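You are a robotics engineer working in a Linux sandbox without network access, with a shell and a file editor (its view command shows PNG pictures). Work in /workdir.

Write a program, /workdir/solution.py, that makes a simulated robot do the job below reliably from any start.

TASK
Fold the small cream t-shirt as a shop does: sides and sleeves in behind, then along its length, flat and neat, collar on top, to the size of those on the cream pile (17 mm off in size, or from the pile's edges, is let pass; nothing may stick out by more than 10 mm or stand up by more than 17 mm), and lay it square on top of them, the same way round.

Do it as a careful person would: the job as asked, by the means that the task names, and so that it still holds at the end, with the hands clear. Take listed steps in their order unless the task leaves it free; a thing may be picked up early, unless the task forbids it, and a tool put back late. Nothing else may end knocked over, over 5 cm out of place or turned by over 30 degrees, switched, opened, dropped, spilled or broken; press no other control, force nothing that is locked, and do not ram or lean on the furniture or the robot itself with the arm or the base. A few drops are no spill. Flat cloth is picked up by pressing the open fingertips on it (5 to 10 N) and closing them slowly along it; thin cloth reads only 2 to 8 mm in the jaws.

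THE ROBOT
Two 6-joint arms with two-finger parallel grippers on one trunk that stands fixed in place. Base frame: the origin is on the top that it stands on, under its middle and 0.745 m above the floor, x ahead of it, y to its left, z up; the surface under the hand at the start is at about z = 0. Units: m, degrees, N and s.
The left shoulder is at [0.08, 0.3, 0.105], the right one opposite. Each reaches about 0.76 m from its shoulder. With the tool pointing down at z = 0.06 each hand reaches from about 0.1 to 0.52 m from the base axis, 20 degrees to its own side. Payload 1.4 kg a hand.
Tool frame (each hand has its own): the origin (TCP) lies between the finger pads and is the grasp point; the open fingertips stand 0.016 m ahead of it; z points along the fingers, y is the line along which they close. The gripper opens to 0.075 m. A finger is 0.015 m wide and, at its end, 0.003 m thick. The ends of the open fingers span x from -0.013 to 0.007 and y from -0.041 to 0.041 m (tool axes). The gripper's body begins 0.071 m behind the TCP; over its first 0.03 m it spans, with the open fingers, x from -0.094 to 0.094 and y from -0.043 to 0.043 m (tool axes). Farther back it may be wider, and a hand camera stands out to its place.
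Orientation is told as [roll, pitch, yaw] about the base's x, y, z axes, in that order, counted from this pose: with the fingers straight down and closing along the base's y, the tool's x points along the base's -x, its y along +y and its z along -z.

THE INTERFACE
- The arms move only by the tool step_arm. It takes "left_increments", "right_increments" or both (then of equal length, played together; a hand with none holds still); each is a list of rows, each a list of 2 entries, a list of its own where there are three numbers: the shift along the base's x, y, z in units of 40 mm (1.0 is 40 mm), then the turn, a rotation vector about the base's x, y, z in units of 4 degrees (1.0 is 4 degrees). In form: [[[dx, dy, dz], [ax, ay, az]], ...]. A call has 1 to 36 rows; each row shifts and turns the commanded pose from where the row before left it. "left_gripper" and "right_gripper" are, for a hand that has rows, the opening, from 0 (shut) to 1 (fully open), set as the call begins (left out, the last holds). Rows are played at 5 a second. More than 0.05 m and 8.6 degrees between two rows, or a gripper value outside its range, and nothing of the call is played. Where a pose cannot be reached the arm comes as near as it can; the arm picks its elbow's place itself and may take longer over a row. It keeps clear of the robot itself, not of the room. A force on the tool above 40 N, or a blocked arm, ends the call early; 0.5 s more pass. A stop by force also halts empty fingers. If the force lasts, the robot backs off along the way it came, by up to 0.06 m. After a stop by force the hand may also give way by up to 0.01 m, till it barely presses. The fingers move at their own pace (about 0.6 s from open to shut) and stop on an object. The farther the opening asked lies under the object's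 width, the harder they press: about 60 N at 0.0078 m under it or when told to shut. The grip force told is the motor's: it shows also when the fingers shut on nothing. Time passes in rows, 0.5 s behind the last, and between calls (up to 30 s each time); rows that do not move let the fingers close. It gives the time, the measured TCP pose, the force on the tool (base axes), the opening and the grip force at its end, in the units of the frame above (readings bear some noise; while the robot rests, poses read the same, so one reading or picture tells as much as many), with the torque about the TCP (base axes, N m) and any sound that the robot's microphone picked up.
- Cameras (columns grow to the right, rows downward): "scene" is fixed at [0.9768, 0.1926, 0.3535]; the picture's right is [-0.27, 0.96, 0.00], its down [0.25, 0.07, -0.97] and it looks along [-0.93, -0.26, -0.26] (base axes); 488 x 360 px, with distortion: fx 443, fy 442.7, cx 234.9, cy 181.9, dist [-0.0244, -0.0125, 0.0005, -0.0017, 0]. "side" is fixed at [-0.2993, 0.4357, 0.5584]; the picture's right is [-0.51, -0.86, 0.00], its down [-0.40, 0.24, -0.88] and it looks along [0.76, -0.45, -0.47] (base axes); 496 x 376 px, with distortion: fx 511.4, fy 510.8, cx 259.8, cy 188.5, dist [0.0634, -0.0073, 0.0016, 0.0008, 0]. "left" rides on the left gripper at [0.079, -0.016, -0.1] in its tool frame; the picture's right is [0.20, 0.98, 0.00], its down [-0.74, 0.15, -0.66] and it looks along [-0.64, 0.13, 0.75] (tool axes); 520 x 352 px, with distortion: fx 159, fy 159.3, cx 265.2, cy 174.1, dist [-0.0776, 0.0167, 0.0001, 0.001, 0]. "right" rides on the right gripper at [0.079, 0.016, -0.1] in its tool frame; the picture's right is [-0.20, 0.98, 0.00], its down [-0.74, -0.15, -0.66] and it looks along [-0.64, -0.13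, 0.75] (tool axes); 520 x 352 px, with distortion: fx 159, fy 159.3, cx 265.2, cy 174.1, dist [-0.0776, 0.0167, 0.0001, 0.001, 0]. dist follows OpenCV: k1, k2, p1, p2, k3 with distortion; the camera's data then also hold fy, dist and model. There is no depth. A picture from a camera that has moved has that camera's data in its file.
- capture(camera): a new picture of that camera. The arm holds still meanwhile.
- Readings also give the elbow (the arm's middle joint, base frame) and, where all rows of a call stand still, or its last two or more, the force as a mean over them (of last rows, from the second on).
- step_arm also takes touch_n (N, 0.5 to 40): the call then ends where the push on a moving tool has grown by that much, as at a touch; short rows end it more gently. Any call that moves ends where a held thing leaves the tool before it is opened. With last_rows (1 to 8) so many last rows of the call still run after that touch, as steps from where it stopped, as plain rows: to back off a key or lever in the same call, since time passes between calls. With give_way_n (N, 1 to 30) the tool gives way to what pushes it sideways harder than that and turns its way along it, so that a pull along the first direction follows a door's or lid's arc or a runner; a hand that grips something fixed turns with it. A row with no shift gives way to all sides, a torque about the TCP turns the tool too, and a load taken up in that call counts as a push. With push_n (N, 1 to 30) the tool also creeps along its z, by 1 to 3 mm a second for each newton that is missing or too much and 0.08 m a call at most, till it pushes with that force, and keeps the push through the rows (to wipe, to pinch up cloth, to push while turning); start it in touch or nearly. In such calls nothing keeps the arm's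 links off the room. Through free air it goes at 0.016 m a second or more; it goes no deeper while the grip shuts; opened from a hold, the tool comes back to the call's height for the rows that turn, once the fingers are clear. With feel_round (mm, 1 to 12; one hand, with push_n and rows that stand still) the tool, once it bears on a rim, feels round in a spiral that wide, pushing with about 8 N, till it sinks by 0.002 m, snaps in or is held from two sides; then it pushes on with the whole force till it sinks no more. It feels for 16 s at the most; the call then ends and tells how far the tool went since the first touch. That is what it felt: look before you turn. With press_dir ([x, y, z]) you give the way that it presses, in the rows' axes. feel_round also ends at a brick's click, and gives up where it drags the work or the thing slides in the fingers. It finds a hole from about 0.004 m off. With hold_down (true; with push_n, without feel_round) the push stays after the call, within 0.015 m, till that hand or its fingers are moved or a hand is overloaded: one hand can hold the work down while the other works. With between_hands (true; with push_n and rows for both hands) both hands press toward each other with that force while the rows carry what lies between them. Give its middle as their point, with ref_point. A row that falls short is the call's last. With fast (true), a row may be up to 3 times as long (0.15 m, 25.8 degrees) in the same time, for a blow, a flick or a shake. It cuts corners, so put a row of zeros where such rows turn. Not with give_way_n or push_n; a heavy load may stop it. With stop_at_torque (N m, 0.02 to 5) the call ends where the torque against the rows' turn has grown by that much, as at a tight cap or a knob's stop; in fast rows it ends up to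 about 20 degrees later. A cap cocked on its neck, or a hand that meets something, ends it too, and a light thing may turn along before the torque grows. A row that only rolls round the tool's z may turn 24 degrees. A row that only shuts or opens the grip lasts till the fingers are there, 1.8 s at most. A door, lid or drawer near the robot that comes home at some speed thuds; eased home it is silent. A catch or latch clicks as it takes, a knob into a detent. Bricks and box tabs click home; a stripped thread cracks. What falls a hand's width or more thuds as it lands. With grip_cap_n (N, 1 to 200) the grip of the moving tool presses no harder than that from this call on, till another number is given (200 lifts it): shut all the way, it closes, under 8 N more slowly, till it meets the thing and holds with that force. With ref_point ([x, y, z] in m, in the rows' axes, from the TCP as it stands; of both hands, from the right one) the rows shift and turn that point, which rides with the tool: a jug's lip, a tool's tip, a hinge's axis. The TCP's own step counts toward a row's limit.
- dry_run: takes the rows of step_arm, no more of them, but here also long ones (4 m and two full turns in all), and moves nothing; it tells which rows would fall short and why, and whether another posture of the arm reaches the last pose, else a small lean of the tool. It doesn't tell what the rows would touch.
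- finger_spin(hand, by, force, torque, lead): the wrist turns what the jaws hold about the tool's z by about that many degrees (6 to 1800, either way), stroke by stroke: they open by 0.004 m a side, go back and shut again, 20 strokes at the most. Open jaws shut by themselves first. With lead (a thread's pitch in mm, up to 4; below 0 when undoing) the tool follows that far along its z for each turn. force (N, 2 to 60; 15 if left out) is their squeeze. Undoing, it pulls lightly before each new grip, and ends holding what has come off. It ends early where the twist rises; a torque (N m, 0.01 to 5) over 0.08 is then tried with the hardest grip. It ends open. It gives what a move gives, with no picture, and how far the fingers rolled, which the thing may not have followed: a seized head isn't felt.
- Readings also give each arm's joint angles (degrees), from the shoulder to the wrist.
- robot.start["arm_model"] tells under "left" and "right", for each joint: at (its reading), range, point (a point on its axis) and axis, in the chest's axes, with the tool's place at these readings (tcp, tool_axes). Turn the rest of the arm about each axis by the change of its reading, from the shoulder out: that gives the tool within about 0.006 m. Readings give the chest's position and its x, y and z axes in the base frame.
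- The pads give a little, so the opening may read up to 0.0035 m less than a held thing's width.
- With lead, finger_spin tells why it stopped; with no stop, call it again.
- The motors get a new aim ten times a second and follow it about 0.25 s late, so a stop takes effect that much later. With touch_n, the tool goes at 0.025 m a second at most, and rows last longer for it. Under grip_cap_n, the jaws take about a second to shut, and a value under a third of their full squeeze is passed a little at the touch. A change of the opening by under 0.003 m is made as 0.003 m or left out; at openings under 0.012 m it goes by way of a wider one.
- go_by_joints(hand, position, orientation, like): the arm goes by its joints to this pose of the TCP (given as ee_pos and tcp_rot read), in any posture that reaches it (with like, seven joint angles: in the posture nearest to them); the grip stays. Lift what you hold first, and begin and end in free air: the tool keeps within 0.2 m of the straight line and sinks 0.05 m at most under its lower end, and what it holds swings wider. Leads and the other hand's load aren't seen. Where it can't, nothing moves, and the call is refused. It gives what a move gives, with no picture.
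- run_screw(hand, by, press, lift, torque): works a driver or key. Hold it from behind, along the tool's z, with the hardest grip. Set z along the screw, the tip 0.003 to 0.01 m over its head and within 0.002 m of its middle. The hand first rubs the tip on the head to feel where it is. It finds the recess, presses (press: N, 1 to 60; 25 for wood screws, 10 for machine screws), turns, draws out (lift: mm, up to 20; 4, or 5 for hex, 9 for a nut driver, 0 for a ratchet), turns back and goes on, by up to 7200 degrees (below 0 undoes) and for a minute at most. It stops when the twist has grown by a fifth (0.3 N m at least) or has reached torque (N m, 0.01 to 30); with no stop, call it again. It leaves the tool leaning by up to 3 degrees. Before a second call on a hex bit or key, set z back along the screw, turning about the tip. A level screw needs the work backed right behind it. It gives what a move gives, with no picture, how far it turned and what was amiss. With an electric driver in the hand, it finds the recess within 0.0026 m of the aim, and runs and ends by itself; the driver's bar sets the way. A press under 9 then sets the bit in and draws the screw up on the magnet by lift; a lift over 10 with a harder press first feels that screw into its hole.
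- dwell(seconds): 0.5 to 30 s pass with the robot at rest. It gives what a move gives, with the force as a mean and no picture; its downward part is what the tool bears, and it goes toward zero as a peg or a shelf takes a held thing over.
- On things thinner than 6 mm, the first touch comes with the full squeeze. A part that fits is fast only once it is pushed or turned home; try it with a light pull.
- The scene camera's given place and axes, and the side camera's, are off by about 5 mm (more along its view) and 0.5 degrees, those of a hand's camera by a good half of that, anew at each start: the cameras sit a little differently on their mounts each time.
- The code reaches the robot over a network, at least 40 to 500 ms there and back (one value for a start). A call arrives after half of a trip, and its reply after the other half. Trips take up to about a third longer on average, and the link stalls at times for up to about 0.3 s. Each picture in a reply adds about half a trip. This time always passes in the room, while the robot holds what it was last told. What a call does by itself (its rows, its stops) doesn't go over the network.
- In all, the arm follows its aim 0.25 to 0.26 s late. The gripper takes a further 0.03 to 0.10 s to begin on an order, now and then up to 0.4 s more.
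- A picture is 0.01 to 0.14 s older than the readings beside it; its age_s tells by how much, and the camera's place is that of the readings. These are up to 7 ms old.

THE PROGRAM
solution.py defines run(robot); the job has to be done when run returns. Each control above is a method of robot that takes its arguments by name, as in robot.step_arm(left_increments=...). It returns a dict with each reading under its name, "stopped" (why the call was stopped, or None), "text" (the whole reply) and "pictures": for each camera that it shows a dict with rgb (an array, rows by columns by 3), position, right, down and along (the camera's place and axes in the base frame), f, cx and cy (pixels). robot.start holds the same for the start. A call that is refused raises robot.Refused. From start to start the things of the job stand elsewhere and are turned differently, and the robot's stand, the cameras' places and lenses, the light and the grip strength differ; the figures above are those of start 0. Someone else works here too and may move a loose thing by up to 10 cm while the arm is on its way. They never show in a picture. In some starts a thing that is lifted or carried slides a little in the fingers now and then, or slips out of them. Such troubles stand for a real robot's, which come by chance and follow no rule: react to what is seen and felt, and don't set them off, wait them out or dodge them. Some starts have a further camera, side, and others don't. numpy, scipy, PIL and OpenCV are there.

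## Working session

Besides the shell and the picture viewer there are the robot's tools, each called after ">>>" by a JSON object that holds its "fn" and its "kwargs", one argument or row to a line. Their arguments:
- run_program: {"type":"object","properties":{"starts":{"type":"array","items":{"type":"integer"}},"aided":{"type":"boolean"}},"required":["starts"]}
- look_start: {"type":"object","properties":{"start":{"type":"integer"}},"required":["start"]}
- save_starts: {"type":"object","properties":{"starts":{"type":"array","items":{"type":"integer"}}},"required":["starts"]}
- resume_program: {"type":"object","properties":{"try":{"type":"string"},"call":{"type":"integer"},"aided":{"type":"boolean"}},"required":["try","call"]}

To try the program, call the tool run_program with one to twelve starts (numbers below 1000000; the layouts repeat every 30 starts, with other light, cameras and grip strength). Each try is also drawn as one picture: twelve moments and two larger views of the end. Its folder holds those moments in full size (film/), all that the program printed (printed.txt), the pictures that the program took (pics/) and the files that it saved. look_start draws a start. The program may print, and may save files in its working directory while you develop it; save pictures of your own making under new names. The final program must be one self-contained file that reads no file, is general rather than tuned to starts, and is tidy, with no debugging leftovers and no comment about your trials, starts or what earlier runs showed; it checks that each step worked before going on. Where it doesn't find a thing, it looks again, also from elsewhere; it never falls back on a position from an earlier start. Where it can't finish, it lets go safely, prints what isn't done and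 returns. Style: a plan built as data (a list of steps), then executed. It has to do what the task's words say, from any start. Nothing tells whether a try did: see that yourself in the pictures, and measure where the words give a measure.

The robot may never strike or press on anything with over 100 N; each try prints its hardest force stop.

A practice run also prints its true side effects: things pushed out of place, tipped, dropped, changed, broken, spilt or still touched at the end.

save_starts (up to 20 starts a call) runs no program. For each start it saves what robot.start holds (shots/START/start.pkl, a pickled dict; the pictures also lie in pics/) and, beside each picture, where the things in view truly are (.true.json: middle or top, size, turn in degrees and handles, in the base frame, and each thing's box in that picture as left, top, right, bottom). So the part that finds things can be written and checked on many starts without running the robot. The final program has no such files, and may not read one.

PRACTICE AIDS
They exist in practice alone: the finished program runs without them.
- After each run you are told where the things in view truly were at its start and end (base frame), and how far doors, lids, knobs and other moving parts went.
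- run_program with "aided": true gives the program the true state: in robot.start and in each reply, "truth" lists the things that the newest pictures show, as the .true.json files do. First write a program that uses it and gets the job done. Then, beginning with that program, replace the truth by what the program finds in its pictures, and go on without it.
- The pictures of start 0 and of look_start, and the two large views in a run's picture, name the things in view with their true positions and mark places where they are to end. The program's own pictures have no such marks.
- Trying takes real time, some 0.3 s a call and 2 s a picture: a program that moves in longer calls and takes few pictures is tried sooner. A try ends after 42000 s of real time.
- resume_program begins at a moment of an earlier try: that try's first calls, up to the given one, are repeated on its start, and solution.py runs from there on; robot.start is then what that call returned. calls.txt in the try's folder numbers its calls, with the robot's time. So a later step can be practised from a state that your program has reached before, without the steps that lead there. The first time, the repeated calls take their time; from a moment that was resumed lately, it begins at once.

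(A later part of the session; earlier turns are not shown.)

```bash
cd /workdir && cat src/p2.py
```

```text
# -------------------------------------------------------------------- vision

class View:
    """A hand camera's picture, with its lens and its place."""

    FINGER_END = [(0.008, -0.001, 0.019), (0.008, 0.005, 0.019), (-0.014, -0.001, 0.019), (0.008, 0.01, -0.02),
                  (-0.03, -0.001, -0.02), (0.008, -0.001, -0.02)]
    FINGER_ROOT = FINGER_END[3:] + [(0.008, 0.03, -0.05), (0.0, 0.035, -0.075), (0.0, 0.0, -0.075), (-0.07, 0.0, -0.07)]
    BODY = [(x, y, z) for x in (0.0, -0.09) for y in (-0.05, 0.05) for z in (-0.056, -0.11)]

    def __init__(self, picture, side, q, tcp, tool, gap):
        self.side, self.q, self.tcp, self.tool, self.gap = side, q, tcp, tool, gap
        self.lens = picture
        self.read_axes = np.column_stack([picture[name] for name in ("right", "down", "along")])
        self.read_place = np.array(picture["position"], float)
        self.axes, self.place = self.read_axes, self.read_place
        logs = np.log(cv2.GaussianBlur(picture["rgb"].astype(np.float32), (0, 0), 0.8) + 4)
        self.light = logs[..., 1].copy()
        self.warmth = logs[..., 0] - logs[..., 2]
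        self.purple = logs[..., 2] - 1.5 * logs[..., 1] + 0.5 * logs[..., 0]
        self.clear = np.ones(self.light.shape, np.float32)
        parts = [np.array(self.BODY)] + [(np.array(part) + [0, gap / 2, 0]) * [1, sign, 1]
                                         for part in (self.FINGER_END, self.FINGER_ROOT) for sign in (1, -1)]
        for part in parts:
            cv2.fillConvexPoly(self.clear, cv2.convexHull(self.project(tcp + part @ tool.T).astype(np.int32)), 0)
        self.clear = cv2.erode(self.clear, np.ones((7, 7)), borderValue=0)
        self.obstacles, self.moves = np.zeros((0, 4)), None

    def project(self, points):
        local = (points - self.place) @ self.axes
        depth = np.maximum(local[..., 2], 1e-3)
        x, y = local[..., 0] / depth, local[..., 1] / depth
        k1, k2, p1, p2, _ = self.lens["dist"]
        r2 = np.minimum(x * x + y * y, 6.0)
        gain = 1 + k1 * r2 + k2 * r2 * r2
        column = self.lens["f"] * (x * gain + 2 * p1 * x * y + p2 * r2 * (1 + 2 * x * x / (x * x + y * y + 1e-9)))
        row = self.lens["fy"] * (y * gain + 2 * p2 * x * y + p1 * r2 * (1 + 2 * y * y / (x * x + y * y + 1e-9)))
        return np.clip(np.stack([column + self.lens["cx"], row + self.lens["cy"]], -1), -3000, 3000)

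    def slopes(self, points):
        """How the pixel of each point moves with the point: (points, 2, 3)."""
        return np.stack([self.project(points + 1e-4 * axis) - self.project(points) for axis in np.eye(3)], -1) / 1e-4

    def sample(self, image, pixels):
        """The image at these pixels; NaN outside the picture and on the hand."""
        at = [pixels[..., 1], pixels[..., 0]]
        clear = map_coordinates(self.clear, at, order=0) > 0
        return np.where(clear, map_coordinates(image, at, order=1), np.nan)

    def hidden(self, points):
        """Which points lie behind the obstacles, each a ball's middle and radius."""
        rays, offsets = unit(points - self.place), self.obstacles[:, :3] - self.place
        ahead = rays @ offsets.T
        aside = np.sqrt(np.maximum((offsets ** 2).sum(-1) - ahead ** 2, 0))
        return ((ahead > 0) & (aside < self.obstacles[:, 3] + 0.005)).any(-1)

    def from_above(self, image, points):
        """The image laid out on a grid of points."""
        return np.where(self.hidden(points), np.nan, self.sample(image, self.project(points)))

    def lens_shift(self):
        """How far the camera sits off its given place in tool axes, going by the fingertips; None if unclear."""
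        shifts = []
        for sign in (1, -1):
            end = self.tcp + self.tool @ [0.006, sign * (self.gap / 2 + 0.0015), 0.016]
            apex, root = self.project(np.array([end, end + self.tool @ [-0.002, sign * 0.001, -0.022]]))
            way = unit(apex - root)
            along, across = np.meshgrid(np.arange(-16, 9, 0.25), np.arange(-9, 9.1, 0.25), indexing="ij")
            pixels = apex + along[..., None] * way + across[..., None] * np.array([-way[1], way[0]])
            light = np.exp(map_coordinates(self.light, [pixels[..., 1], pixels[..., 0]], order=1))
            dark, bright = np.percentile(light[:16], 10), np.percentile(light[-16:], 10)
            finger = light < (dark + bright) / 2
            if bright < 1.6 * dark or finger[-4:].any():
                return None
            finger &= along > along[finger].max() - 4
            if np.ptp(across[finger]) > 8:
                return None
            miss = pixels[finger].mean(0) + 1.5 * way - apex
            shifts.append(-np.linalg.pinv(self.slopes(end[None])[0]) @ miss)
        return self.tool.T @ np.mean(shifts, 0)


def trace(corners, step=0.009):
    """Points along a row of corners, each with the normal to the right of the way."""
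    points, normals = [], []
    for first, second in zip(corners, corners[1:]):
        count = max(1, round(np.linalg.norm(second - first) / step))
        points += [first + (second - first) * (k + 0.5) / count for k in range(count)]
        normals += [unit(second - first)[::-1] * [1, -1]] * count
    return np.array(points), np.array(normals)


def both_halves(points, normals):
    return np.vstack([points, points * [-1, 1]]), np.vstack([normals, normals * [-1, 1]])


class Thing:
    """Something flat whose values begin with x, y and heading.

    Its own coordinates are (across, along); along runs from the collar toward the hem.
    """

    RELIEF = 0.0
    values, found = np.zeros(3), False

    @property
    def along(self):
        return heading(self.values[2])

    @property
    def across(self):
        return np.cross(UP, self.along)

    def lay(self, flat, height, values=None):
        """Places in the room of points given in the thing's own coordinates."""
        x, y, angle = (self.values if values is None else values)[:3]
        flat, along = np.asarray(flat, float), heading(angle)
        places = [x, y, 0.0] + flat[..., :1] * np.cross(UP, along) + flat[..., 1:] * along
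        return places + np.asarray(height)[..., None] * UP

    def own(self, places):
        offset = places - self.lay([0, 0], 0.0)
        return np.stack([offset @ self.across, offset @ self.along], -1)

    def facing(self, view):
        """The outline points that can be matched from the view's place."""
        return True

    def marks(self, view):
        """Points of the print in own coordinates, and the pixels where the view shows them."""
        return np.zeros((0, 2)), np.zeros((0, 2))


class Shirt(Thing):
    """The shirt. Further values: stretch, shear, bend, loft, three for each folded edge, and their thickness."""

    LENGTH, HALF_BODY, HALF_SPAN = 0.434, 0.1664, 0.256
    PATTERN = np.array([(0, 0.001), (0.03, -0.002), (0.054, -0.012), (0.066, -0.001), (0.135, 0.0275), (0.165, 0.042),
                        (HALF_SPAN, 0.095), (0.202, 0.184), (0.166, 0.17), (HALF_BODY, LENGTH), (0, LENGTH)])
    PRINT = np.array([0.0, 0.15])
    PATCHES = np.array([(0, 0.122), (-0.034, 0.14), (0.034, 0.14), (-0.034, 0.172), (0.034, 0.172), (0, 0.16), (0, 0.22)])
    HEIGHT, ROLL = 0.003, 0.006
    SPREAD = np.array([0.04, 0.04, 0.12] + [0.0003] * 4 + [0.008] * 6 + [0.003])
    EDGE = {1: slice(7, 10), -1: slice(10, 13)}

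    def __init__(self):
        self.values = np.zeros(len(self.SPREAD))
        self.folded, self.extent = [], self.LENGTH
        self.print_image = None
        self.retrace()

    @property
    def middle(self):
        return self.lay([0, self.extent / 2], 0.0)

    def edge(self, side, along, values=None):
        """How far the folded edge on that side lies from the middle line."""
        top, hem, bulge = (self.values if values is None else values)[self.EDGE[side]]
        share = along / self.LENGTH
        return top + (hem - top) * share + 4 * bulge * share * (1 - share)

    def midway(self, along):
        """The place on the table midway between the folded edges."""
        return self.warp([(self.edge(1, along) - self.edge(-1, along)) / 2, along], 0.0)

    def retrace(self):
        flat, normals = both_halves(*trace(self.PATTERN))
        owner = np.zeros(len(flat))
        for side in self.folded:
            keep = side * flat[:, 0] < 0.078
            along = np.arange(0.025, self.LENGTH - 0.01, 0.009)
            flat = np.vstack([flat[keep], np.column_stack([0 * along, along])])
            normals = np.vstack([normals[keep], np.tile([side, 0], (len(along), 1))])
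            owner = np.r_[owner[keep], np.full(len(along), side)]
        keep = flat[:, 1] <= self.extent
        self.flat, self.normals, self.owner = flat[keep], normals[keep], owner[keep]
        self.roughness = np.where(self.owner != 0, 0.003, 0.002 if self.folded else 0.0012)

    def warp(self, flat, height, values=None):
        values = self.values if values is None else values
        stretch, shear, bend = values[3:6]
        across, along = np.moveaxis(np.asarray(flat, float), -1, 0)
        middle = along - self.LENGTH / 2
        bent = [across + bend * middle ** 2, along + stretch * middle + across * (shear - 2 * bend * middle)]
        return self.lay(np.stack(bent, -1), height, values)

    def outline(self, values=None, eye=UP):
        """Points of the outline; a folded edge is round, so its outline depends on where the eye is."""
        values = self.values if values is None else values
        flat, rolled = self.flat.copy(), self.owner != 0
        for side in self.folded:
            flat[self.owner == side, 0] = side * self.edge(side, flat[self.owner == side, 1], values)
        slant = np.arctan2(((flat - self.own(eye)) * self.normals).sum(-1), eye[2])
        flat += (rolled * self.ROLL * (np.cos(slant) - 1))[:, None] * self.normals
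        loft = (slant > 0) * values[13]
        rolled_height = self.ROLL * (1 + np.sin(slant)) + loft
        plain_height = self.HEIGHT + 0.001 * len(self.folded) + 0.4 * loft
        return self.warp(flat, np.where(rolled, rolled_height, plain_height), values)

    def on_print(self, flat, values=None):
        return self.warp(flat, self.HEIGHT + (self.values if values is None else values)[6], values)

    def print_in(self, view):
        """The chest as the view shows it, one pixel to the millimetre."""
        grid = np.stack(np.meshgrid(np.arange(-80, 81), np.arange(75, 266)), -1) / 1000
        return view.from_above(view.light, self.on_print(grid)).astype(np.float32)

    def marks(self, view):
        found, half, reach = [], 16, 9
        if self.print_image is not None:
            seen = self.print_in(view)
            for patch in self.PATCHES:
                column, row = np.round(patch * 1000).astype(int) + [80, -75]
                known, window = (image[row - size:row + size + 1, column - size:column + size + 1]
                                 for image, size in ((self.print_image, half), (seen, half + reach)))
                if np.isnan(known).any() or np.isnan(window).mean() > 0.1:
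                    continue
                scores = cv2.matchTemplate(np.nan_to_num(window, nan=np.nanmedian(window)), known, cv2.TM_CCOEFF_NORMED)
                weights = np.maximum(scores - scores.max() + 0.04, 0)
                shift = np.array([(weights * index).sum() for index in np.indices(scores.shape)[::-1]]) / weights.sum()
                if scores.max() > 0.72 and np.abs(shift - reach).max() < reach - 1.5:
                    found.append((patch, view.project(self.on_print(patch + (shift - reach) / 1000))))
        return np.array(found).reshape(-1, 2, 2).transpose(1, 0, 2)


class Pile(Thing):
    """The top shirt of the pile. Further values: its height."""

    WIDTH, LENGTH = 0.189, 0.229
    PATTERN = np.array([(0, -0.102), (0.03, -0.104), (0.054, -0.111), (0.066, -0.103), (0.091, -0.095), (0.092, 0.1),
                        (0.08, 0.112), (0, 0.112)])
    PRINT = np.array([0.0, 0.048])
    HEIGHT = 0.029
    SPREAD = np.array([0.04, 0.04, 0.12, 0.002])

    def __init__(self):
        self.values = np.zeros(len(self.SPREAD))
        self.flat, self.normals = both_halves(*trace(self.PATTERN))
        self.roughness = np.full(len(self.flat), 0.003)

    @property
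    def top(self):
        return self.HEIGHT + self.values[3] + 0.013

    @property
    def near_and_far(self):
        """The hand on the pile's side, and the other."""
        return SIDES[::1 if self.values[1] > 0 else -1]

    def outline(self, values=None, eye=UP):
        return self.lay(self.flat, self.HEIGHT + (self.values if values is None else values)[3], values)

    def facing(self, view):
        """The edges behind which the camera sees the table and not the shirt below."""
        return ((self.flat - self.own(view.place)) * self.normals).sum(-1) > 0.3 * (view.place[2] - self.HEIGHT)

    def distance(self, places):
        beyond = np.abs(self.own(places)) - [self.WIDTH / 2, self.LENGTH / 2]
        beyond = np.concatenate([beyond, places[..., 2:] - self.top], -1)
        return np.linalg.norm(np.maximum(beyond, 0), axis=-1) + np.minimum(beyond.max(-1), 0)


class Packet(Thing):
    """The shirt once it is folded. Further values: the height that it lies at, its thickness, and six of shape."""

    PATTERN = np.array([(0, -0.102), (0.03, -0.104), (0.054, -0.113), (0.066, -0.103), (0.091, -0.094), (0.086, 0.1),
                        (0.074, 0.113), (0, 0.113)])
    PRINT = Pile.PRINT
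    HEIGHT, RELIEF = 0.018, 1.0
    SPREAD = np.array([0.015, 0.015, 0.05, 0.0003, 0.15, 0.005, 0.005, 0.008, 0.003, 0.004, 0.007])

    def __init__(self):
        self.values = np.zeros(len(self.SPREAD))
        self.flat, self.normals = both_halves(*trace(self.PATTERN))
        self.roughness = np.full(len(self.flat), 0.0035)
        across, along = np.clip(self.flat / [0.08, 0.1], -1, 1).T
        side, none = np.sign(across) * (np.abs(across) > 0.85), 0 * along
        # Width at the shoulders and at the fold, length, shear, one side longer, and the collar off the middle.
        self.shapes = np.array([(side * (1 - along) / 2, none), (side * (1 + along) / 2, none), (none, along / 2),
                                (along, across), (none, along * across), ((side == 0) & (along < 0), none)]).T
        self.thickness = np.interp(along, [-1.0, -0.5, 1.0], [0.012, 0.028, 0.034])

    @property
    def middle(self):
        return self.lay([0, 0], self.values[3] + self.HEIGHT)

    def shape(self, values=None):
        return self.flat + self.shapes @ (self.values if values is None else values)[5:]

    def half_width(self, along):
        return np.interp(along, [-0.1, 0.1], self.PATTERN[4:6, 0] + self.values[5:7])

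    def outline(self, values=None, eye=UP):
        """Points of the outline: high up on the edges that the eye looks over, low down on those that it faces."""
        values = self.values if values is None else values
        slant = np.arctan2(((self.flat - self.own(eye)) * self.normals).sum(-1), eye[2])
        height = (1 + values[4]) * self.thickness * (0.5 + 0.35 * np.tanh(3 * slant))
        return self.lay(self.shape(values), values[3] + height, values)


def search(thing, views, avoid=None):
    """The x, y and heading at which the thing's outline and print best match the views.

    A thing that has been found before is sought only round about where it was. avoid is another thing's print.
    """
    cell = 0.005
    grid = np.stack(np.meshgrid(np.arange(-0.1, 0.9, cell), np.arange(-0.7, 0.7, cell), indexing="ij"), -1)
    places = np.concatenate([grid, np.full(grid.shape[:2] + (1,), thing.HEIGHT)], -1)
    layers = []
    for view in views:
        warmth, purple = (view.from_above(image, places) for image in (view.warmth, view.purple))
        slope = np.stack(np.gradient(cv2.GaussianBlur(warmth, (5, 5), 1.0)), -1)
        slope /= np.maximum(np.linalg.norm(slope, axis=-1, keepdims=True), 0.06)
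        spot = np.clip((purple - np.nanpercentile(purple, 70)) / 0.15 - 0.5, 0, 1)
        layers.append(np.nan_to_num(np.dstack([slope, spot])))
    evidence = cv2.GaussianBlur(np.sum(layers, 0), (0, 0), 1.5) * 3
    evidence[..., :2] /= np.maximum(np.linalg.norm(evidence[..., :2], axis=-1, keepdims=True), 1)
    evidence[..., 2] = cv2.blur(np.minimum(evidence[..., 2], 1), (15, 15))
    if avoid is not None:
        evidence[np.linalg.norm(places - avoid, axis=-1) < 0.1, 2] = -1
    spectra = np.fft.rfft2(evidence, axes=(0, 1))
    flat = thing.own(thing.outline())
    best, allowed = (-np.inf, None), (grid[..., 0] > 0.05) & (np.abs(grid[..., 1]) < 0.55)
    if thing.found:
        allowed &= np.linalg.norm(grid - thing.values[:2], axis=-1) < 0.14
    for angle in np.radians(np.arange(0, 360, 4)):
        pose = (0.0, 0.0, angle)
        cells = np.round(thing.lay(np.vstack([flat, thing.PRINT]), 0.0, pose)[:, :2] / cell).astype(int)
        stencil = np.zeros(evidence.shape)
        stencil[cells[:-1, 0], cells[:-1, 1], :2] = thing.lay(thing.normals, 0.0, pose)[:, :2] / len(flat)
        stencil[cells[-1, 0], cells[-1, 1], 2] = 0.6
        scores = np.fft.irfft2((spectra * np.fft.rfft2(stencil, axes=(0, 1)).conj()).sum(-1), evidence.shape[:2])
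        scores *= allowed
        if scores.max() > best[0]:
            best = (scores.max(), np.r_[grid[np.unravel_index(scores.argmax(), scores.shape)], angle])
    return best[1]


def room_beyond(pile, view):
    """How far to the side the view shows the table going on beyond the pile, by the wood's warm colour."""
    sideways = np.arange(np.abs(pile.outline()[:, 1]).max() + 0.025, 0.7, 0.002)
    x, y = np.meshgrid(pile.values[0] + np.arange(-0.12, 0.12, 0.01), np.sign(pile.values[1]) * sideways)
    warmth = np.sort(np.nan_to_num(view.from_above(view.warmth, np.dstack([x, y, 0 * x])), nan=-1.0), axis=1)[:, -6]
    return sideways[np.argmax(warmth < np.median(warmth[:8]) - 0.2)]


class World:
    """Kalman estimate of the flaws in the arms' readings and of where the shirt and the pile are."""

    TWIST_SPREADS = [(0.018, 0.013)] + [(0.002, 0.002)] * 5 + [(0.005, 0.004)]
    ANGLE_SPREADS = np.radians([0.7, 1.7, 1.5, 2.7, 1.3, 2.0, 0.0])
    PASSING = np.radians(0.2)
    SHAKE = np.array([0.002] * 3 + [0.0006] * 3)
    MATCH = 0.5

    def __init__(self, arms):
        self.arms = dict(zip(SIDES, arms))
        self.things = self.shirt, self.packet, self.pile = Shirt(), Packet(), Pile()
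        blocks = [self.flaw_covariance(arm) for arm in arms]
        blocks += [np.diag(spread ** 2) for spread in (Shirt.SPREAD, Packet.SPREAD, Pile.SPREAD, self.SHAKE)]
        ends = np.cumsum([len(block) for block in blocks])
        names = (*SIDES, *self.things, "shake")
        self.slots = {name: np.arange(end - len(block), end) for name, end, block in zip(names, ends, blocks)}
        self.mean, self.cov = np.zeros(ends[-1]), block_diag(*blocks)
        self.last_q = {side: self.arms[side].rest for side in SIDES}
        self.random = np.random.default_rng(0)

    def flaw_covariance(self, arm):
        blocks = []
        for axis, angle, (tilt, shift) in zip([*arm.axes, UP], self.ANGLE_SPREADS, self.TWIST_SPREADS):
            blocks += [tilt ** 2 * np.eye(3) + angle ** 2 * np.outer(axis, axis), shift ** 2 * np.eye(3)]
        return block_diag(*blocks, self.PASSING ** 2 * np.eye(6))

    def adopt(self, mean):
        self.mean = mean
        for thing in self.things:
            thing.values = mean[self.slots[thing]]

    def forget(self, slots, values, spread):
        """Set these values anew, unrelated to all else."""
        self.cov[slots, :] = self.cov[:, slots] = 0
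        self.cov[slots, slots] = np.square(spread)
        self.mean[slots] = values
        self.adopt(self.mean)

    def true_arm(self, side, nudge=0.0):
        return self.arms[side].flawed(self.mean[self.slots[side]] + nudge)

    def correction(self, side, q):
        """The turn and shift that take the hand from where it is read to where it truly is."""
        read, true = self.arms[side].chain(q), self.true_arm(side).chain(q)
        rot = true[1] @ read[1].T
        return rot, true[0] - rot @ read[0]

    def camera_moves(self, view):
        """How the view's camera turns and shifts with the state: (6, state)."""
        tcp, tool = self.true_arm(view.side).chain(view.q)[:2]
        slots, moves = self.slots[view.side], np.zeros((6, len(self.mean)))
        for slot, nudge in zip(slots, 1e-5 * np.eye(len(slots))):
            moved, turned = self.true_arm(view.side, nudge).chain(view.q)[:2]
            swing = turn_between(tool, turned)
            moves[:, slot] = np.r_[swing, moved - tcp + np.cross(swing, view.place - tcp)] / 1e-5
        moves[:, self.slots["shake"]] = np.eye(6)
        return moves

    def drift(self, side, q):
        """Let the passing errors fade by how far the arm has moved."""
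        kept = 0.97 * np.exp(-np.linalg.norm(q - self.last_q[side]) / 0.8)
        slots = self.slots[side][-6:]
        self.mean[slots] *= kept
        self.cov[slots, :] *= kept
        self.cov[:, slots] *= kept
        self.cov[slots, slots] += (1 - kept ** 2) * self.PASSING ** 2
        self.last_q[side] = q

    def touch(self, side, q, points, height, spread):
        """Take in that the lowest of these points of the tool is at that height."""
        def lowest(nudge):
            tcp, tool = self.true_arm(side, nudge).chain(q)[:2]
            return tcp[2] + (points @ tool[2]).min()

        self.drift(side, q)
        slots, row = self.slots[side], np.zeros(len(self.mean))
        row[slots] = [(lowest(nudge) - lowest(0.0)) / 1e-5 for nudge in 1e-5 * np.eye(len(slots))]
        gain = self.cov @ row / (row @ self.cov @ row + spread ** 2)
        self.adopt(self.mean + gain * (height - lowest(0.0)))
        self.cov = self.cov - np.outer(gain, row @ self.cov)

    def settle(self, view):
        """Put the view's camera where the estimate has it."""
        rot, shift = self.correction(view.side, view.q)
        shake = self.mean[self.slots["shake"]]
        view.axes = turn(shake[:3]) @ rot @ view.read_axes
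        view.place = rot @ view.read_place + shift + shake[3:]

    def sensitivity(self, view, thing, locate):
        """The pixels of the points locate(values), their slopes, and how they move with the state."""
        points = locate(thing.values)
        moves = np.zeros(points.shape + (len(self.mean),))
        for slot, nudge in zip(self.slots[thing], 1e-5 * np.eye(len(thing.values))):
            moves[..., slot] = (locate(thing.values + nudge) - points) / 1e-5
        moves -= np.cross(np.eye(3), points[:, None] - view.place).transpose(0, 2, 1) @ view.moves[:3] + view.moves[3:]
        slopes = view.slopes(points)
        return view.project(points), slopes, slopes @ moves

    def edges(self, view, thing, offsets):
        """For the outline points in view: the step in colour at offsets across the edge, and how the edge moves."""
        pixels, slopes, moves = self.sensitivity(view, thing, lambda values: thing.outline(values, view.place))
        outward = thing.normals[:, :1] * thing.across + thing.normals[:, 1:] * thing.along
        tangent = np.einsum("nij,nj->ni", slopes, np.cross(UP, outward))
        normal = unit(tangent[:, ::-1] * [1, -1] + 1e-9)
        scale = np.einsum("ni,nij,nj->n", normal, slopes, outward)
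        normal *= np.sign(scale)[:, None]
        outer, inner = (view.sample(view.warmth, pixels[:, None] + (offsets[:, None] + side) * normal[:, None])
                        for side in (1.5, -1.5))
        steps = outer - inner
        seen = ~np.isnan(steps[:, np.abs(offsets) <= 2]).any(1) & thing.facing(view) & ~view.hidden(thing.outline())
        seen &= np.abs(scale) > 120
        upward = np.einsum("ni,ni->n", normal, slopes[..., 2])
        noise = 1.6 * np.hypot(0.45, np.hypot(scale, thing.RELIEF * upward) * thing.roughness)
        return np.nan_to_num(steps[seen]), np.einsum("ni,nij->nj", normal, moves)[seen], noise[seen], seen

    def rough_fit(self, view, things):
        """Move the estimate to the best of many drawn guesses, narrowing the draw round by round."""
        offsets = np.arange(-40.0, 41.0)
        parts = [self.edges(view, thing, offsets) for thing in things]
        steps, moves = (np.vstack([part[i] for part in parts]) for i in (0, 1))
        if len(steps) < 10:
            return
        root = np.linalg.cholesky(self.cov + 1e-12 * np.eye(len(self.cov)))
        basis = np.linalg.svd(moves @ root, full_matrices=False)[2][:9].T
        moves, centre, spread = moves @ root @ basis, np.zeros(9), 1.3 * np.eye(9)
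        for blur in (4.0, 3.0, 2.0, 1.5, 1.0):
            response = cv2.GaussianBlur(np.clip(steps, 0, 0.3), (0, 1), blur) * blur
            draws = centre + self.random.standard_normal((2500, 9)) @ spread.T
            where = np.clip(np.round(draws @ moves.T).astype(int) + 40, 0, 80)
            scores = response[np.arange(len(steps)), where].sum(1) - 0.05 * (draws ** 2).sum(1)
            elite = draws[np.argsort(scores)[-60:]]
            centre, spread = elite[-20:].mean(0), np.linalg.cholesky(1.5 * np.cov(elite.T) + 1e-6 * np.eye(9))
        self.adopt(self.mean + root @ basis @ centre)

    def observe(self, view, things, learn=True):
        """Fit the view to the things. Returns, for each, the share of its outline in view that was matched."""
        self.drift(view.side, view.q)
        self.forget(self.slots["shake"], 0.0, self.SHAKE)
        prior, information = self.mean.copy(), np.linalg.inv(self.cov + 1e-12 * np.eye(len(self.cov)))
        self.settle(view)
        view.moves = self.camera_moves(view)
        self.rough_fit(view, things)
        for reach in (7, 5, 4, 4):
            self.settle(view)
            offsets = np.arange(-reach, reach + 0.1, 0.25)
            rows, misses, shares = [], [], []
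            for thing in things:
                steps, moves, noise, _ = self.edges(view, thing, offsets)
                peaks = steps.max(1, initial=0)
                weights = np.maximum(steps - 0.65 * peaks[:, None], 0) + 1e-9
                miss, found = weights @ offsets / weights.sum(1) / noise, peaks > 0.1
                rows.append((moves / noise[:, None])[found])
                misses.append(miss[found])
                shares.append((found & (np.abs(miss) < 1.3)).sum() / len(miss) if len(miss) >= 12 else np.nan)
                flat, shown = thing.marks(view)
                if len(flat):
                    pixels, slopes, moves = self.sensitivity(view, thing, lambda values: thing.on_print(flat, values))
                    noise = np.hypot(0.4, 0.001 * np.linalg.norm(slopes, axis=-1))
                    rows.append((moves / noise[..., None]).reshape(-1, len(prior)))
                    misses.append(((shown - pixels) / noise).ravel())
            rows, misses, step = np.vstack(rows), np.concatenate(misses), np.zeros(len(prior))
            for _ in range(4):
                weighted = rows.T / (1 + (misses - rows @ step) ** 2)
                pull = weighted @ misses + information @ (prior - self.mean)
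                step = np.linalg.solve(information + weighted @ rows, pull)
            self.adopt(self.mean + step)
        self.settle(view)
        if not learn or any(share < self.MATCH for share in shares):
            self.adopt(prior)
        else:
            self.cov = np.linalg.inv(information + weighted @ rows)
        return shares
```

```bash
cd /workdir && cat ed.py lg.sh; for s in 44 66 46 80 59 60 45 41; do echo $s $(grep '^==' runs/038_start$s/log.txt | awk '{print $2":"$NF}' | tr '\n' ' '); done; python tab.py v/t38.jpg 4 330 8 038s44 038s66 038s46 038s80 038s59 038s60 038s45 038s41
```

```text
def sub(p,*pairs):
    s=open(p).read()
    for a,b in pairs:
        assert s.count(a)==1,(s.count(a),a); s=s.replace(a,b)
    open(p,'w').write(s)
def between(p,a,b,new):
    s=open(p).read(); i=s.index(a); j=s.index(b,i); open(p,'w').write(s[:i]+new+s[j:])
#!/bin/bash
# lg.sh run from to : compact log of the moves from the press on
sed -n "/^== $2/,/^== $3/p" runs/${1/s/_start}/log.txt | sed -n '/push/,$p' | sed -E 's/ w[0-9]+ / /; s/pile \[.*//; s/ marks.*shirt/ S/; s/ dq.*//; s/([0-9][0-9])\.[0-9]?/\1/g; s/  +/ /g; s/\[ /[/g; s/ \]/]/g' | awk '/^ miss/{printf "%s",$0;next}{printf "\n%s",$0}' | cut -c1-${4:-210}
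44 0:0 1:9 2:37 3:42 4:63 5:68 6:88 7:94 8:113 9:118
66 0:0 1:9 2:29 3:34 4:54 5:59 6:79 7:85 8:104 9:109
46 0:0 1:9 2:28 3:33 4:54 5:59 6:79 7:85 7:114 8:133 9:139
80 0:0 1:9 2:29 3:34 4:54 5:59 6:82 7:87 8:106 9:111
59 0:0 1:9 2:30 3:35 4:55 5:60 6:83 7:88 8:108 9:113
60 0:0 1:9 2:31 3:36 4:57 5:62 6:88 7:93 8:112 9:117
45 0:0 1:9 2:38 3:43 4:63 5:68 6:88 7:93 8:116 9:121 10:123 11:175
41 0:0 1:9 2:28 3:33 4:55 5:60 6:80 7:86 8:105 9:110
038s44 strip [90. 78. -4.] [94. 79.  2.] packet w 186 164 len 243 [ 1.  1. -0.]
038s66 strip [88. 80. -4.] [90. 82. -4.] packet w 187 158 len 237 [0. 1. 1.]
038s46 strip [87. 84. -4.] [89. 78. -3.] packet w 182 163 len 244 [2. 3. 1.]
038s80 strip [90. 81. -5.] [97. 82. -8.] packet w 183 159 len 235 [-1. -2.  0.]
038s59 strip [94. 83. -1.] [80. 81. -7.] packet w 179 158 len 240 [-1. -0.  2.]
038s60 strip [98. 74. -4.] [89. 85. -5.] packet w 187 165 len 240 [-0.  0.  3.]
038s45 strip [94. 88. -7.] [91. 73. -1.] packet w 192 166 len 231 [-2.  0.  1.]
038s41 strip [94. 89. -3.] [95. 78.  6.] packet w 200 182 len 232 [1. 1. 2.]
```

View /workdir/v/t38.jpg

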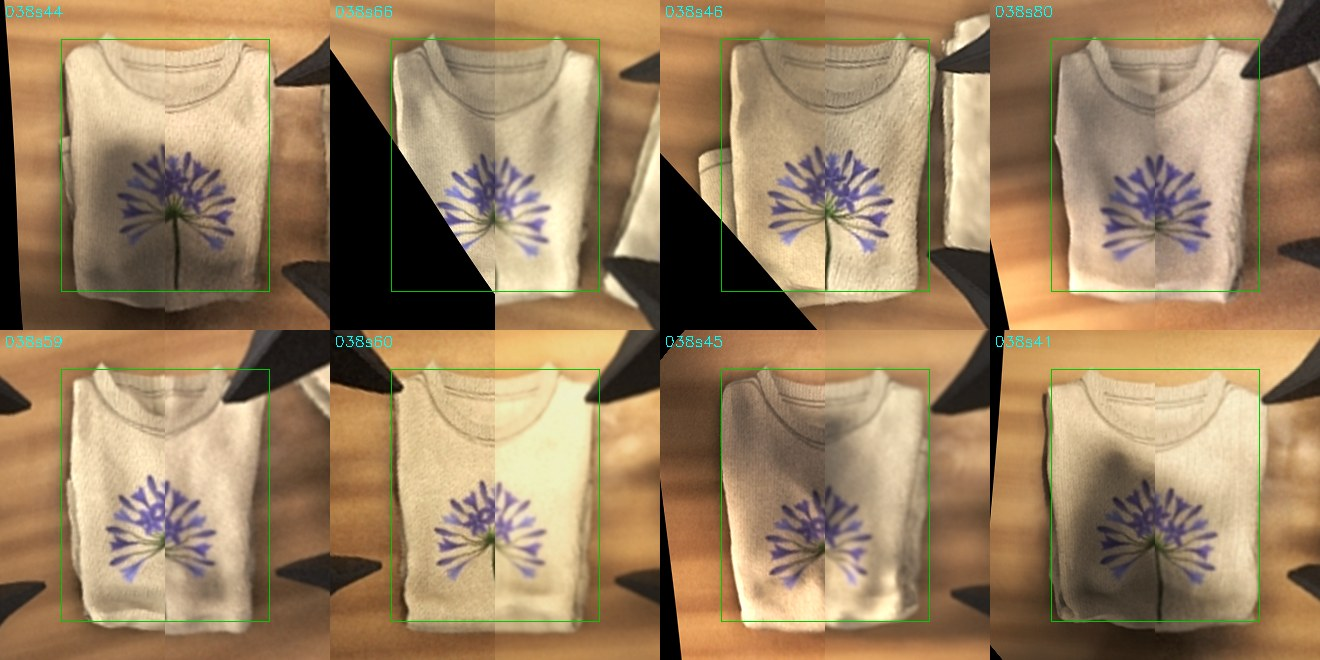

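```bash
cd /workdir && cat tab.py top.py stage.py; python stage.py runs/038_start44 runs/038_start66 runs/038_start46 runs/038_start45| cut -c1-250
```

```text
# tab.py out cols size step run ... -> the work on the table at a check step, from above, both hands' views halved together
import sys; from top import *
np.set_printoptions(precision=0,suppress=True,linewidth=200)
out,cols,size,step=sys.argv[1],int(sys.argv[2]),int(sys.argv[3]),int(sys.argv[4]); ims=[]
for run in sys.argv[5:]:
    D=load(run); V=[d for d in D['views'] if d.get('at')==step][-2:]; P=Packet() if step>=8 else Shirt(); P.values=V[-1]['packet' if step>=8 else 'shirt']; h=.15 if step>=8 else .25; c=0 if step>=8 else .21
    g=np.stack(np.meshgrid(np.linspace(h,-h,size),np.linspace(c-h,c+h,size)),-1); im=np.zeros((size,size,3),np.uint8)
    for d in V:
        v=mk(d); px=v.project(P.lay(g,.014 if step>=8 else .007)).astype(np.float32); a=cv2.remap(d['pic']['rgb'][:,:,::-1].copy(),px[...,0],px[...,1],cv2.INTER_CUBIC); m=g[...,0]*P.own(v.place)[0]>0
        im[m]=np.clip(a*(240/np.percentile(a,98)),0,255).astype(np.uint8)[m]
    f=lambda p:tuple(np.round((np.array(p)*[-1,1]+h)/(2*h)*size).astype(int).tolist()); L=.1145 if step>=8 else .22
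    cv2.rectangle(im,f((-.0945,-L)),f((.0945,L)),(0,200,0),1); cv2.putText(im,run,(4,16),0,.5,(255,255,0),1); ims.append(im)
    S=[d for d in D['views'] if d.get('at')==4]; S=S[-1]['shirt']*1e3 if S else np.zeros(14)
    if step>=8: print(run,'strip',S[10:13],S[7:10],'packet w %.0f %.0f len %.0f'%(182+2e3*P.values[5],172+2e3*P.values[6],226+1e3*P.values[7]),P.values[8:]*1e3)
while len(ims)%cols: ims.append(0*ims[0])
cv2.imwrite(out,np.vstack([np.hstack(ims[i:i+cols]) for i in range(0,len(ims),cols)]),[1,88])
# top.py out cols size run ... -> the end, seen from above by the near hand, in the estimated pile frame; also the strip before the last fold with run:strip
import sys,pickle,glob,cv2,numpy as np
exec(''.join(open('/workdir/src/%s.py'%n).read() for n in ('p1','p2')),globals())
def load(run): return pickle.load(open(glob.glob('/workdir/runs/'+run.replace('s','_start')+'')[0]+'/views.pkl','rb'))
def mk(d):
    v=View(d['pic'],d['side'],d['q'],d['tcp'],d['tool'],d['gap']); v.place,v.axes,v.obstacles=d['place'],d['axes'],d['obstacles']; return v
if __name__=='__main__':
  out,cols,size=sys.argv[1],int(sys.argv[2]),int(sys.argv[3]); ims=[]
  for run in sys.argv[4:]:
    D=load(run.split(':')[0]); V=[d for d in D['views'] if 'step' in d]; V=V[-2:]; P=Pile(); P.values=V[-1]['pile']
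    d=min(V,key=lambda d:np.linalg.norm(d['place'][:2]-P.values[:2])); v=mk(d); h=.16
    g=np.stack(np.meshgrid(np.linspace(h,-h,size),np.linspace(-h,h,size)),-1)*[-1,1]; px=v.project(P.lay(g*[-1,1],.052)).astype(np.float32)
    im=cv2.remap(d['pic']['rgb'][:,:,::-1].copy(),px[...,0],px[...,1],cv2.INTER_CUBIC); im=np.clip(im*(240/np.percentile(im,98)),0,255).astype(np.uint8)
    f=lambda p:tuple(np.round((np.array(p)*[-1,1]+h)/(2*h)*size).astype(int).tolist())
    cv2.rectangle(im,f((-.0945,-.1145)),f((.0945,.1145)),(0,200,0),1); cv2.rectangle(im,f((-.1115,-.1315)),f((.1115,.1315)),(0,0,255),1); cv2.putText(im,run,(4,16),0,.5,(255,255,0),1); ims.append(im)
  while len(ims)%cols: ims.append(0*ims[0])
  cv2.imwrite(out,np.vstack([np.hstack(ims[i:i+cols]) for i in range(0,len(ims),cols)]),[1,88])
# truth after each fold (and at the end), in the frame of the neck and the strip's way
import pickle,sys,numpy as np
for d in sys.argv[1:]:
    D=pickle.load(open(d+'/views.pkl','rb')); last=-9; print(d[5:])
    for n,tag,t in D['truth']:
        X=[x for x in t if 'neck' in x]
        if not X or tag!='fold' or n==last+1: continue
        last=n; x=X[0]; O=np.array(x['own_corners']); C=np.array(x['corners']); N=np.array(x['neck'])
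        o=np.argsort(np.linalg.norm(C-N,axis=1)); al=(C[o[2:]].mean(0)-N)*[1,1,0]; al/=np.linalg.norm(al); M=np.array([np.cross([0,0,1],al),al,[0,0,1]]); g=lambda p:np.round((p-N*[1,1,0])@M.T*1e3).astype(int)
        c=g(C[o])[:,:2]; c=np.vstack([c[:2][np.argsort(c[:2,0])],c[2:][np.argsort(c[2:,0])]]); s=lambda P:' '.join(','.join(map(str,p)) for p in P)
        if np.ptp(c[:,0])<270 or tag=='end': print('  %3d N%s a%.0f top%2.0f corn %s hem %s slv %s'%(n,s([np.round(N[:2]*1e3).astype(int)]),np.degrees(np.arctan2(al[1],al[0]))%360,x['top_z']*1e3,s(c),s(g(O[:2])),s(g(O[2:]))))
038_start44
   35 N645,-50 a174 top28 corn -90,9 84,4 -76,420 76,416 hem 2,416,2 16,415,2 slv -5,73,8 52,77,1
   47 N586,-45 a173 top39 corn -90,6 83,6 -77,330 77,334 hem 1,256,7 24,262,2 slv -8,72,8 51,77,1
   59 N342,-2 a175 top39 corn -87,4 85,7 -79,216 79,221 hem 9,74,6 30,75,6 slv -20,63,11 40,63,1
   61 N342,-2 a175 top39 corn -87,4 86,6 -80,216 80,220 hem 9,74,6 29,74,6 slv -20,63,11 40,63,1
038_start66
   29 N647,-46 a172 top25 corn -88,8 88,7 -81,425 81,419 hem -3,420,2 26,417,2 slv -24,66,5 57,81,1
   41 N591,-44 a169 top39 corn -88,9 88,7 -73,333 73,334 hem -6,261,5 34,259,4 slv -24,67,5 58,81,1
   53 N347,-13 a167 top40 corn -88,10 88,8 -76,220 76,222 hem -17,90,14 27,94,9 slv -39,67,6 49,64,1
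   55 N347,-13 a167 top40 corn -88,10 86,9 -76,220 76,220 hem -17,90,14 26,94,9 slv -39,67,6 49,64,1
038_start46
   29 N649,-45 a173 top26 corn -86,9 84,7 -78,424 78,420 hem -1,422,2 12,420,2 slv -46,69,5 72,75,1
   41 N593,-31 a174 top37 corn -86,8 86,9 -79,333 79,326 hem -1,267,12 29,265,5 slv -47,68,5 72,76,1
   67 N343,19 a175 top45 corn -88,7 86,10 -81,214 81,236 hem 19,106,16 62,92,5 slv -48,67,5 70,74,1
   69 N343,19 a175 top45 corn -88,7 86,9 -81,214 81,236 hem 19,105,16 62,92,5 slv -48,67,5 70,74,1
038_start45
   35 N102,-20 a3 top28 corn -86,14 84,2 -82,421 82,419 hem -16,423,2 13,418,2 slv -41,56,7 69,77,2
   47 N168,-10 a1 top40 corn -87,15 85,3 -74,330 74,332 hem -32,250,3 24,262,12 slv -41,56,8 69,76,3
   59 N424,17 a359 top41 corn -94,12 90,3 -78,212 78,214 hem -48,44,4 14,80,10 slv -47,49,15 55,55,11
   61 N424,17 a359 top41 corn -94,12 90,3 -78,212 78,214 hem -48,44,4 14,80,10 slv -47,49,15 55,55,11
```

```bash
cd /workdir && ./lg.sh 038s46 5 8 230 | grep -v '^ fit' | head -60; grep fit runs/038_start46/log.txt | tail -1
```

```text
t119 n8 push=7.0 tips [316 38 7.9] [304 -53 9.7] gap [51 52] Fz 7.3 6.2 
t127 n6 push=7.0 open=0.0 tips [322 33 7.8] [307 -48 8.5] gap [6.2 6.4] Fz 6.9 8.2 
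t128 n3 tips [318 37 9.4] [303 -51 10] gap [6.2 6.4] Fz 0.7 1.2 
t130 n6 tips [345 39 56] [329 -70 46] gap [6. 6.2] Fz -1.2 -0.5  miss [-6.9 3.9 1.2] [-7.4 -10 -10]
t133 n7 tips [384 33 100] [368 -68 97] gap [6. 4.6] Fz -1.3 -1.0  miss [-1.1 3. -3.5] [-2.3 -4.3 -4.5]
t135 n4 tips [374 33 75] [355 -62 73] gap [6. 4.6] Fz 0.3 -0.2  miss [1.1 1.5 0.4] [-1.4 -0.8 -0.6]
t138 n10 tips [275 47 29] [259 -47 28] gap [6. 4.6] Fz 0.8 0.8  miss [2.1 -0.1 2.3] [1.6 -0.4 2.1]
t140 n3 open=0.028 tips [275 47 29] [259 -47 28] gap [28 27] Fz -0.6 1.9 
t142 n7 tips [258 69 102] [233 -61 99] gap [28 27] Fz -0.9 -1.8  miss [-0.2 -2.6 1.6] [1.6 2.9 1.8]
== 6 check the hem call 79
t153 n24 open=0.075 tips [446 78 149] [415 -135 148] gap [75 75] Fz -0.4 -0.2  miss [-0.9 1.5 1.7] [-1.7 -0.7 0.3]
== 7 fold the shirt in half along its length call 85
t162 n23 open=0.047 tips [377 39 50] [361 -69 59] gap [47 47] Fz 0.2 -1.4  miss [1.4 1.1 -7.5] [1.4 -0.5 1.3]
t166 n5 tips [374 35 39] [358 -71 27] gap [47 47] Fz -0.1 0.1  miss [-0.8 -1.6 6.5] [-1.7 -1.2 -5.6]
t169 n4 tips [375 37 18] [359 -69 15] gap [47 47] Fz 0.8 1.2  miss [-0.4 0.5 1.7] [-0.4 0.5 -0.1]
t172 n8 push=7.0 tips [379 36 13] [360 -68 5.8] gap [47 47] Fz 7.8 5.5 
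t180 n6 push=7.0 open=0.0 tips [375 37 11] [366 -64 6.4] gap [0. 8.4] Fz 9.9 7.3 
t183 n5 push=7.0 open=0.047 tips [390 31 15] [366 -64 6.4] gap [46 8.4] Fz 9.0 8.6 
t184 n5 push=10 tips [390 31 15] [366 -64 6.4] gap [46 8.4] Fz 10 7.4 
t187 n6 push=10 open=0.0 tips [377 36 10] [366 -64 6.4] gap [0. 8.4] Fz 10 7.1 
t188 n3 tips [377 36 11] [366 -64 6.4] gap [0. 8.4] Fz 9.4 7.3 
t190 n3 tips [377 37 14] [364 -66 9.1] gap [0. 8.] Fz 0.3 -0.1 
t196 n3 open=0.028 tips [376 37 15] [361 -68 9.8] gap [28 28] Fz 0.3 -0.4 
t198 n7 tips [369 56 89] [348 -79 81] gap [28 28] Fz -0.9 -0.6  miss [-2.6 1.7 -2.3] [-1.1 -0.7 -6.3]
TROUBLE Setback('the cloth did not stay in the fingers')
t204 n24 open=0.075 tips [366 334 197] [342 -134 198] gap [75 75] Fz -1.1 -0.6  miss [0.4 -0.4 2.7] [-2. -2.2 1.3]
t208 n8 open=0.075 tips [353 133 195] [353 -300 194] gap [75 75] Fz -1.1 0.4  miss [-1.6 0.4 0.1] [1.5 0.1 -1.5]
t214 n16 open=0.075 tips [327 165 100] [461 -20 84] gap [75 75] Fz 1.5 -0.8  miss [-1.3 0.7 1.1] [-1.8 0.3 3.8]
== 7 fold the shirt in half along its length call 114
t220 n17 open=0.047 tips [369 39 59] [346 -68 53] gap [47 47] Fz 0.6 -0.3  miss [0.8 0.3 1.1] [-0.2 -2.6 -5.]
t224 n5 tips [367 39 32] [346 -64 35] gap [47 47] Fz 0.5 -0.3  miss [0.6 0.5 -0.1] [1.3 0.7 2.5]
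t226 n4 tips [367 38 16] [344 -64 16] gap [47 47] Fz 0.1 1.9  miss [-0.1 0.2 0.1] [-0.8 0.5 0.6]
t230 n8 push=7.0 tips [366 37 6.] [347 -56 11] gap [47 47] Fz 10 5.6 
t234 n6 push=7.0 open=0.0 tips [371 32 7.3] [349 -52 9.7] gap [5.6 7.6] Fz 10 7.3 
t236 n3 tips [368 36 9.7] [347 -54 12] gap [5.6 7.6] Fz -0.9 2.8 
t238 n6 tips [344 43 57] [316 -60 50] gap [5.6 7.6] Fz -0.5 -0.3  miss [-4.4 -0.1 -0.9] [-10 -7.2 -11]
t241 n13 tips [211 75 107] [185 -27 102] gap [5.6 7.6] Fz 0.5 1.0  miss [0.8 3.2 3.3] [-2.6 -4.4 -3.4]
t244 n9 tips [138 88 27] [119 -9.7 25] gap [5.6 7.6] Fz 0.9 0.7  miss [-0.3 0.3 2.1] [2.2 -1.9 0.2]
t246 n3 open=0.028 tips [138 87 27] [119 -9.3 24] gap [27 27] Fz -0.1 -0.3 
t248 n6 tips [131 110 100] [105 -28 100] gap [27 27] Fz -0.5 -1.2  miss [-0.2 1.4 -1.1] [0.4 0.8 2.8]
== 8 check its size call 133
   fit66 r [89.7] tip own [ 34.4 -40. ] z163.9 marks 0 shirt [226.8  17.7 170.4] [  -0.  -104.7   -0.2   -4.4   18.     2.1    3.4    1.2] pile [300.  210.  172.   -0.9]
```

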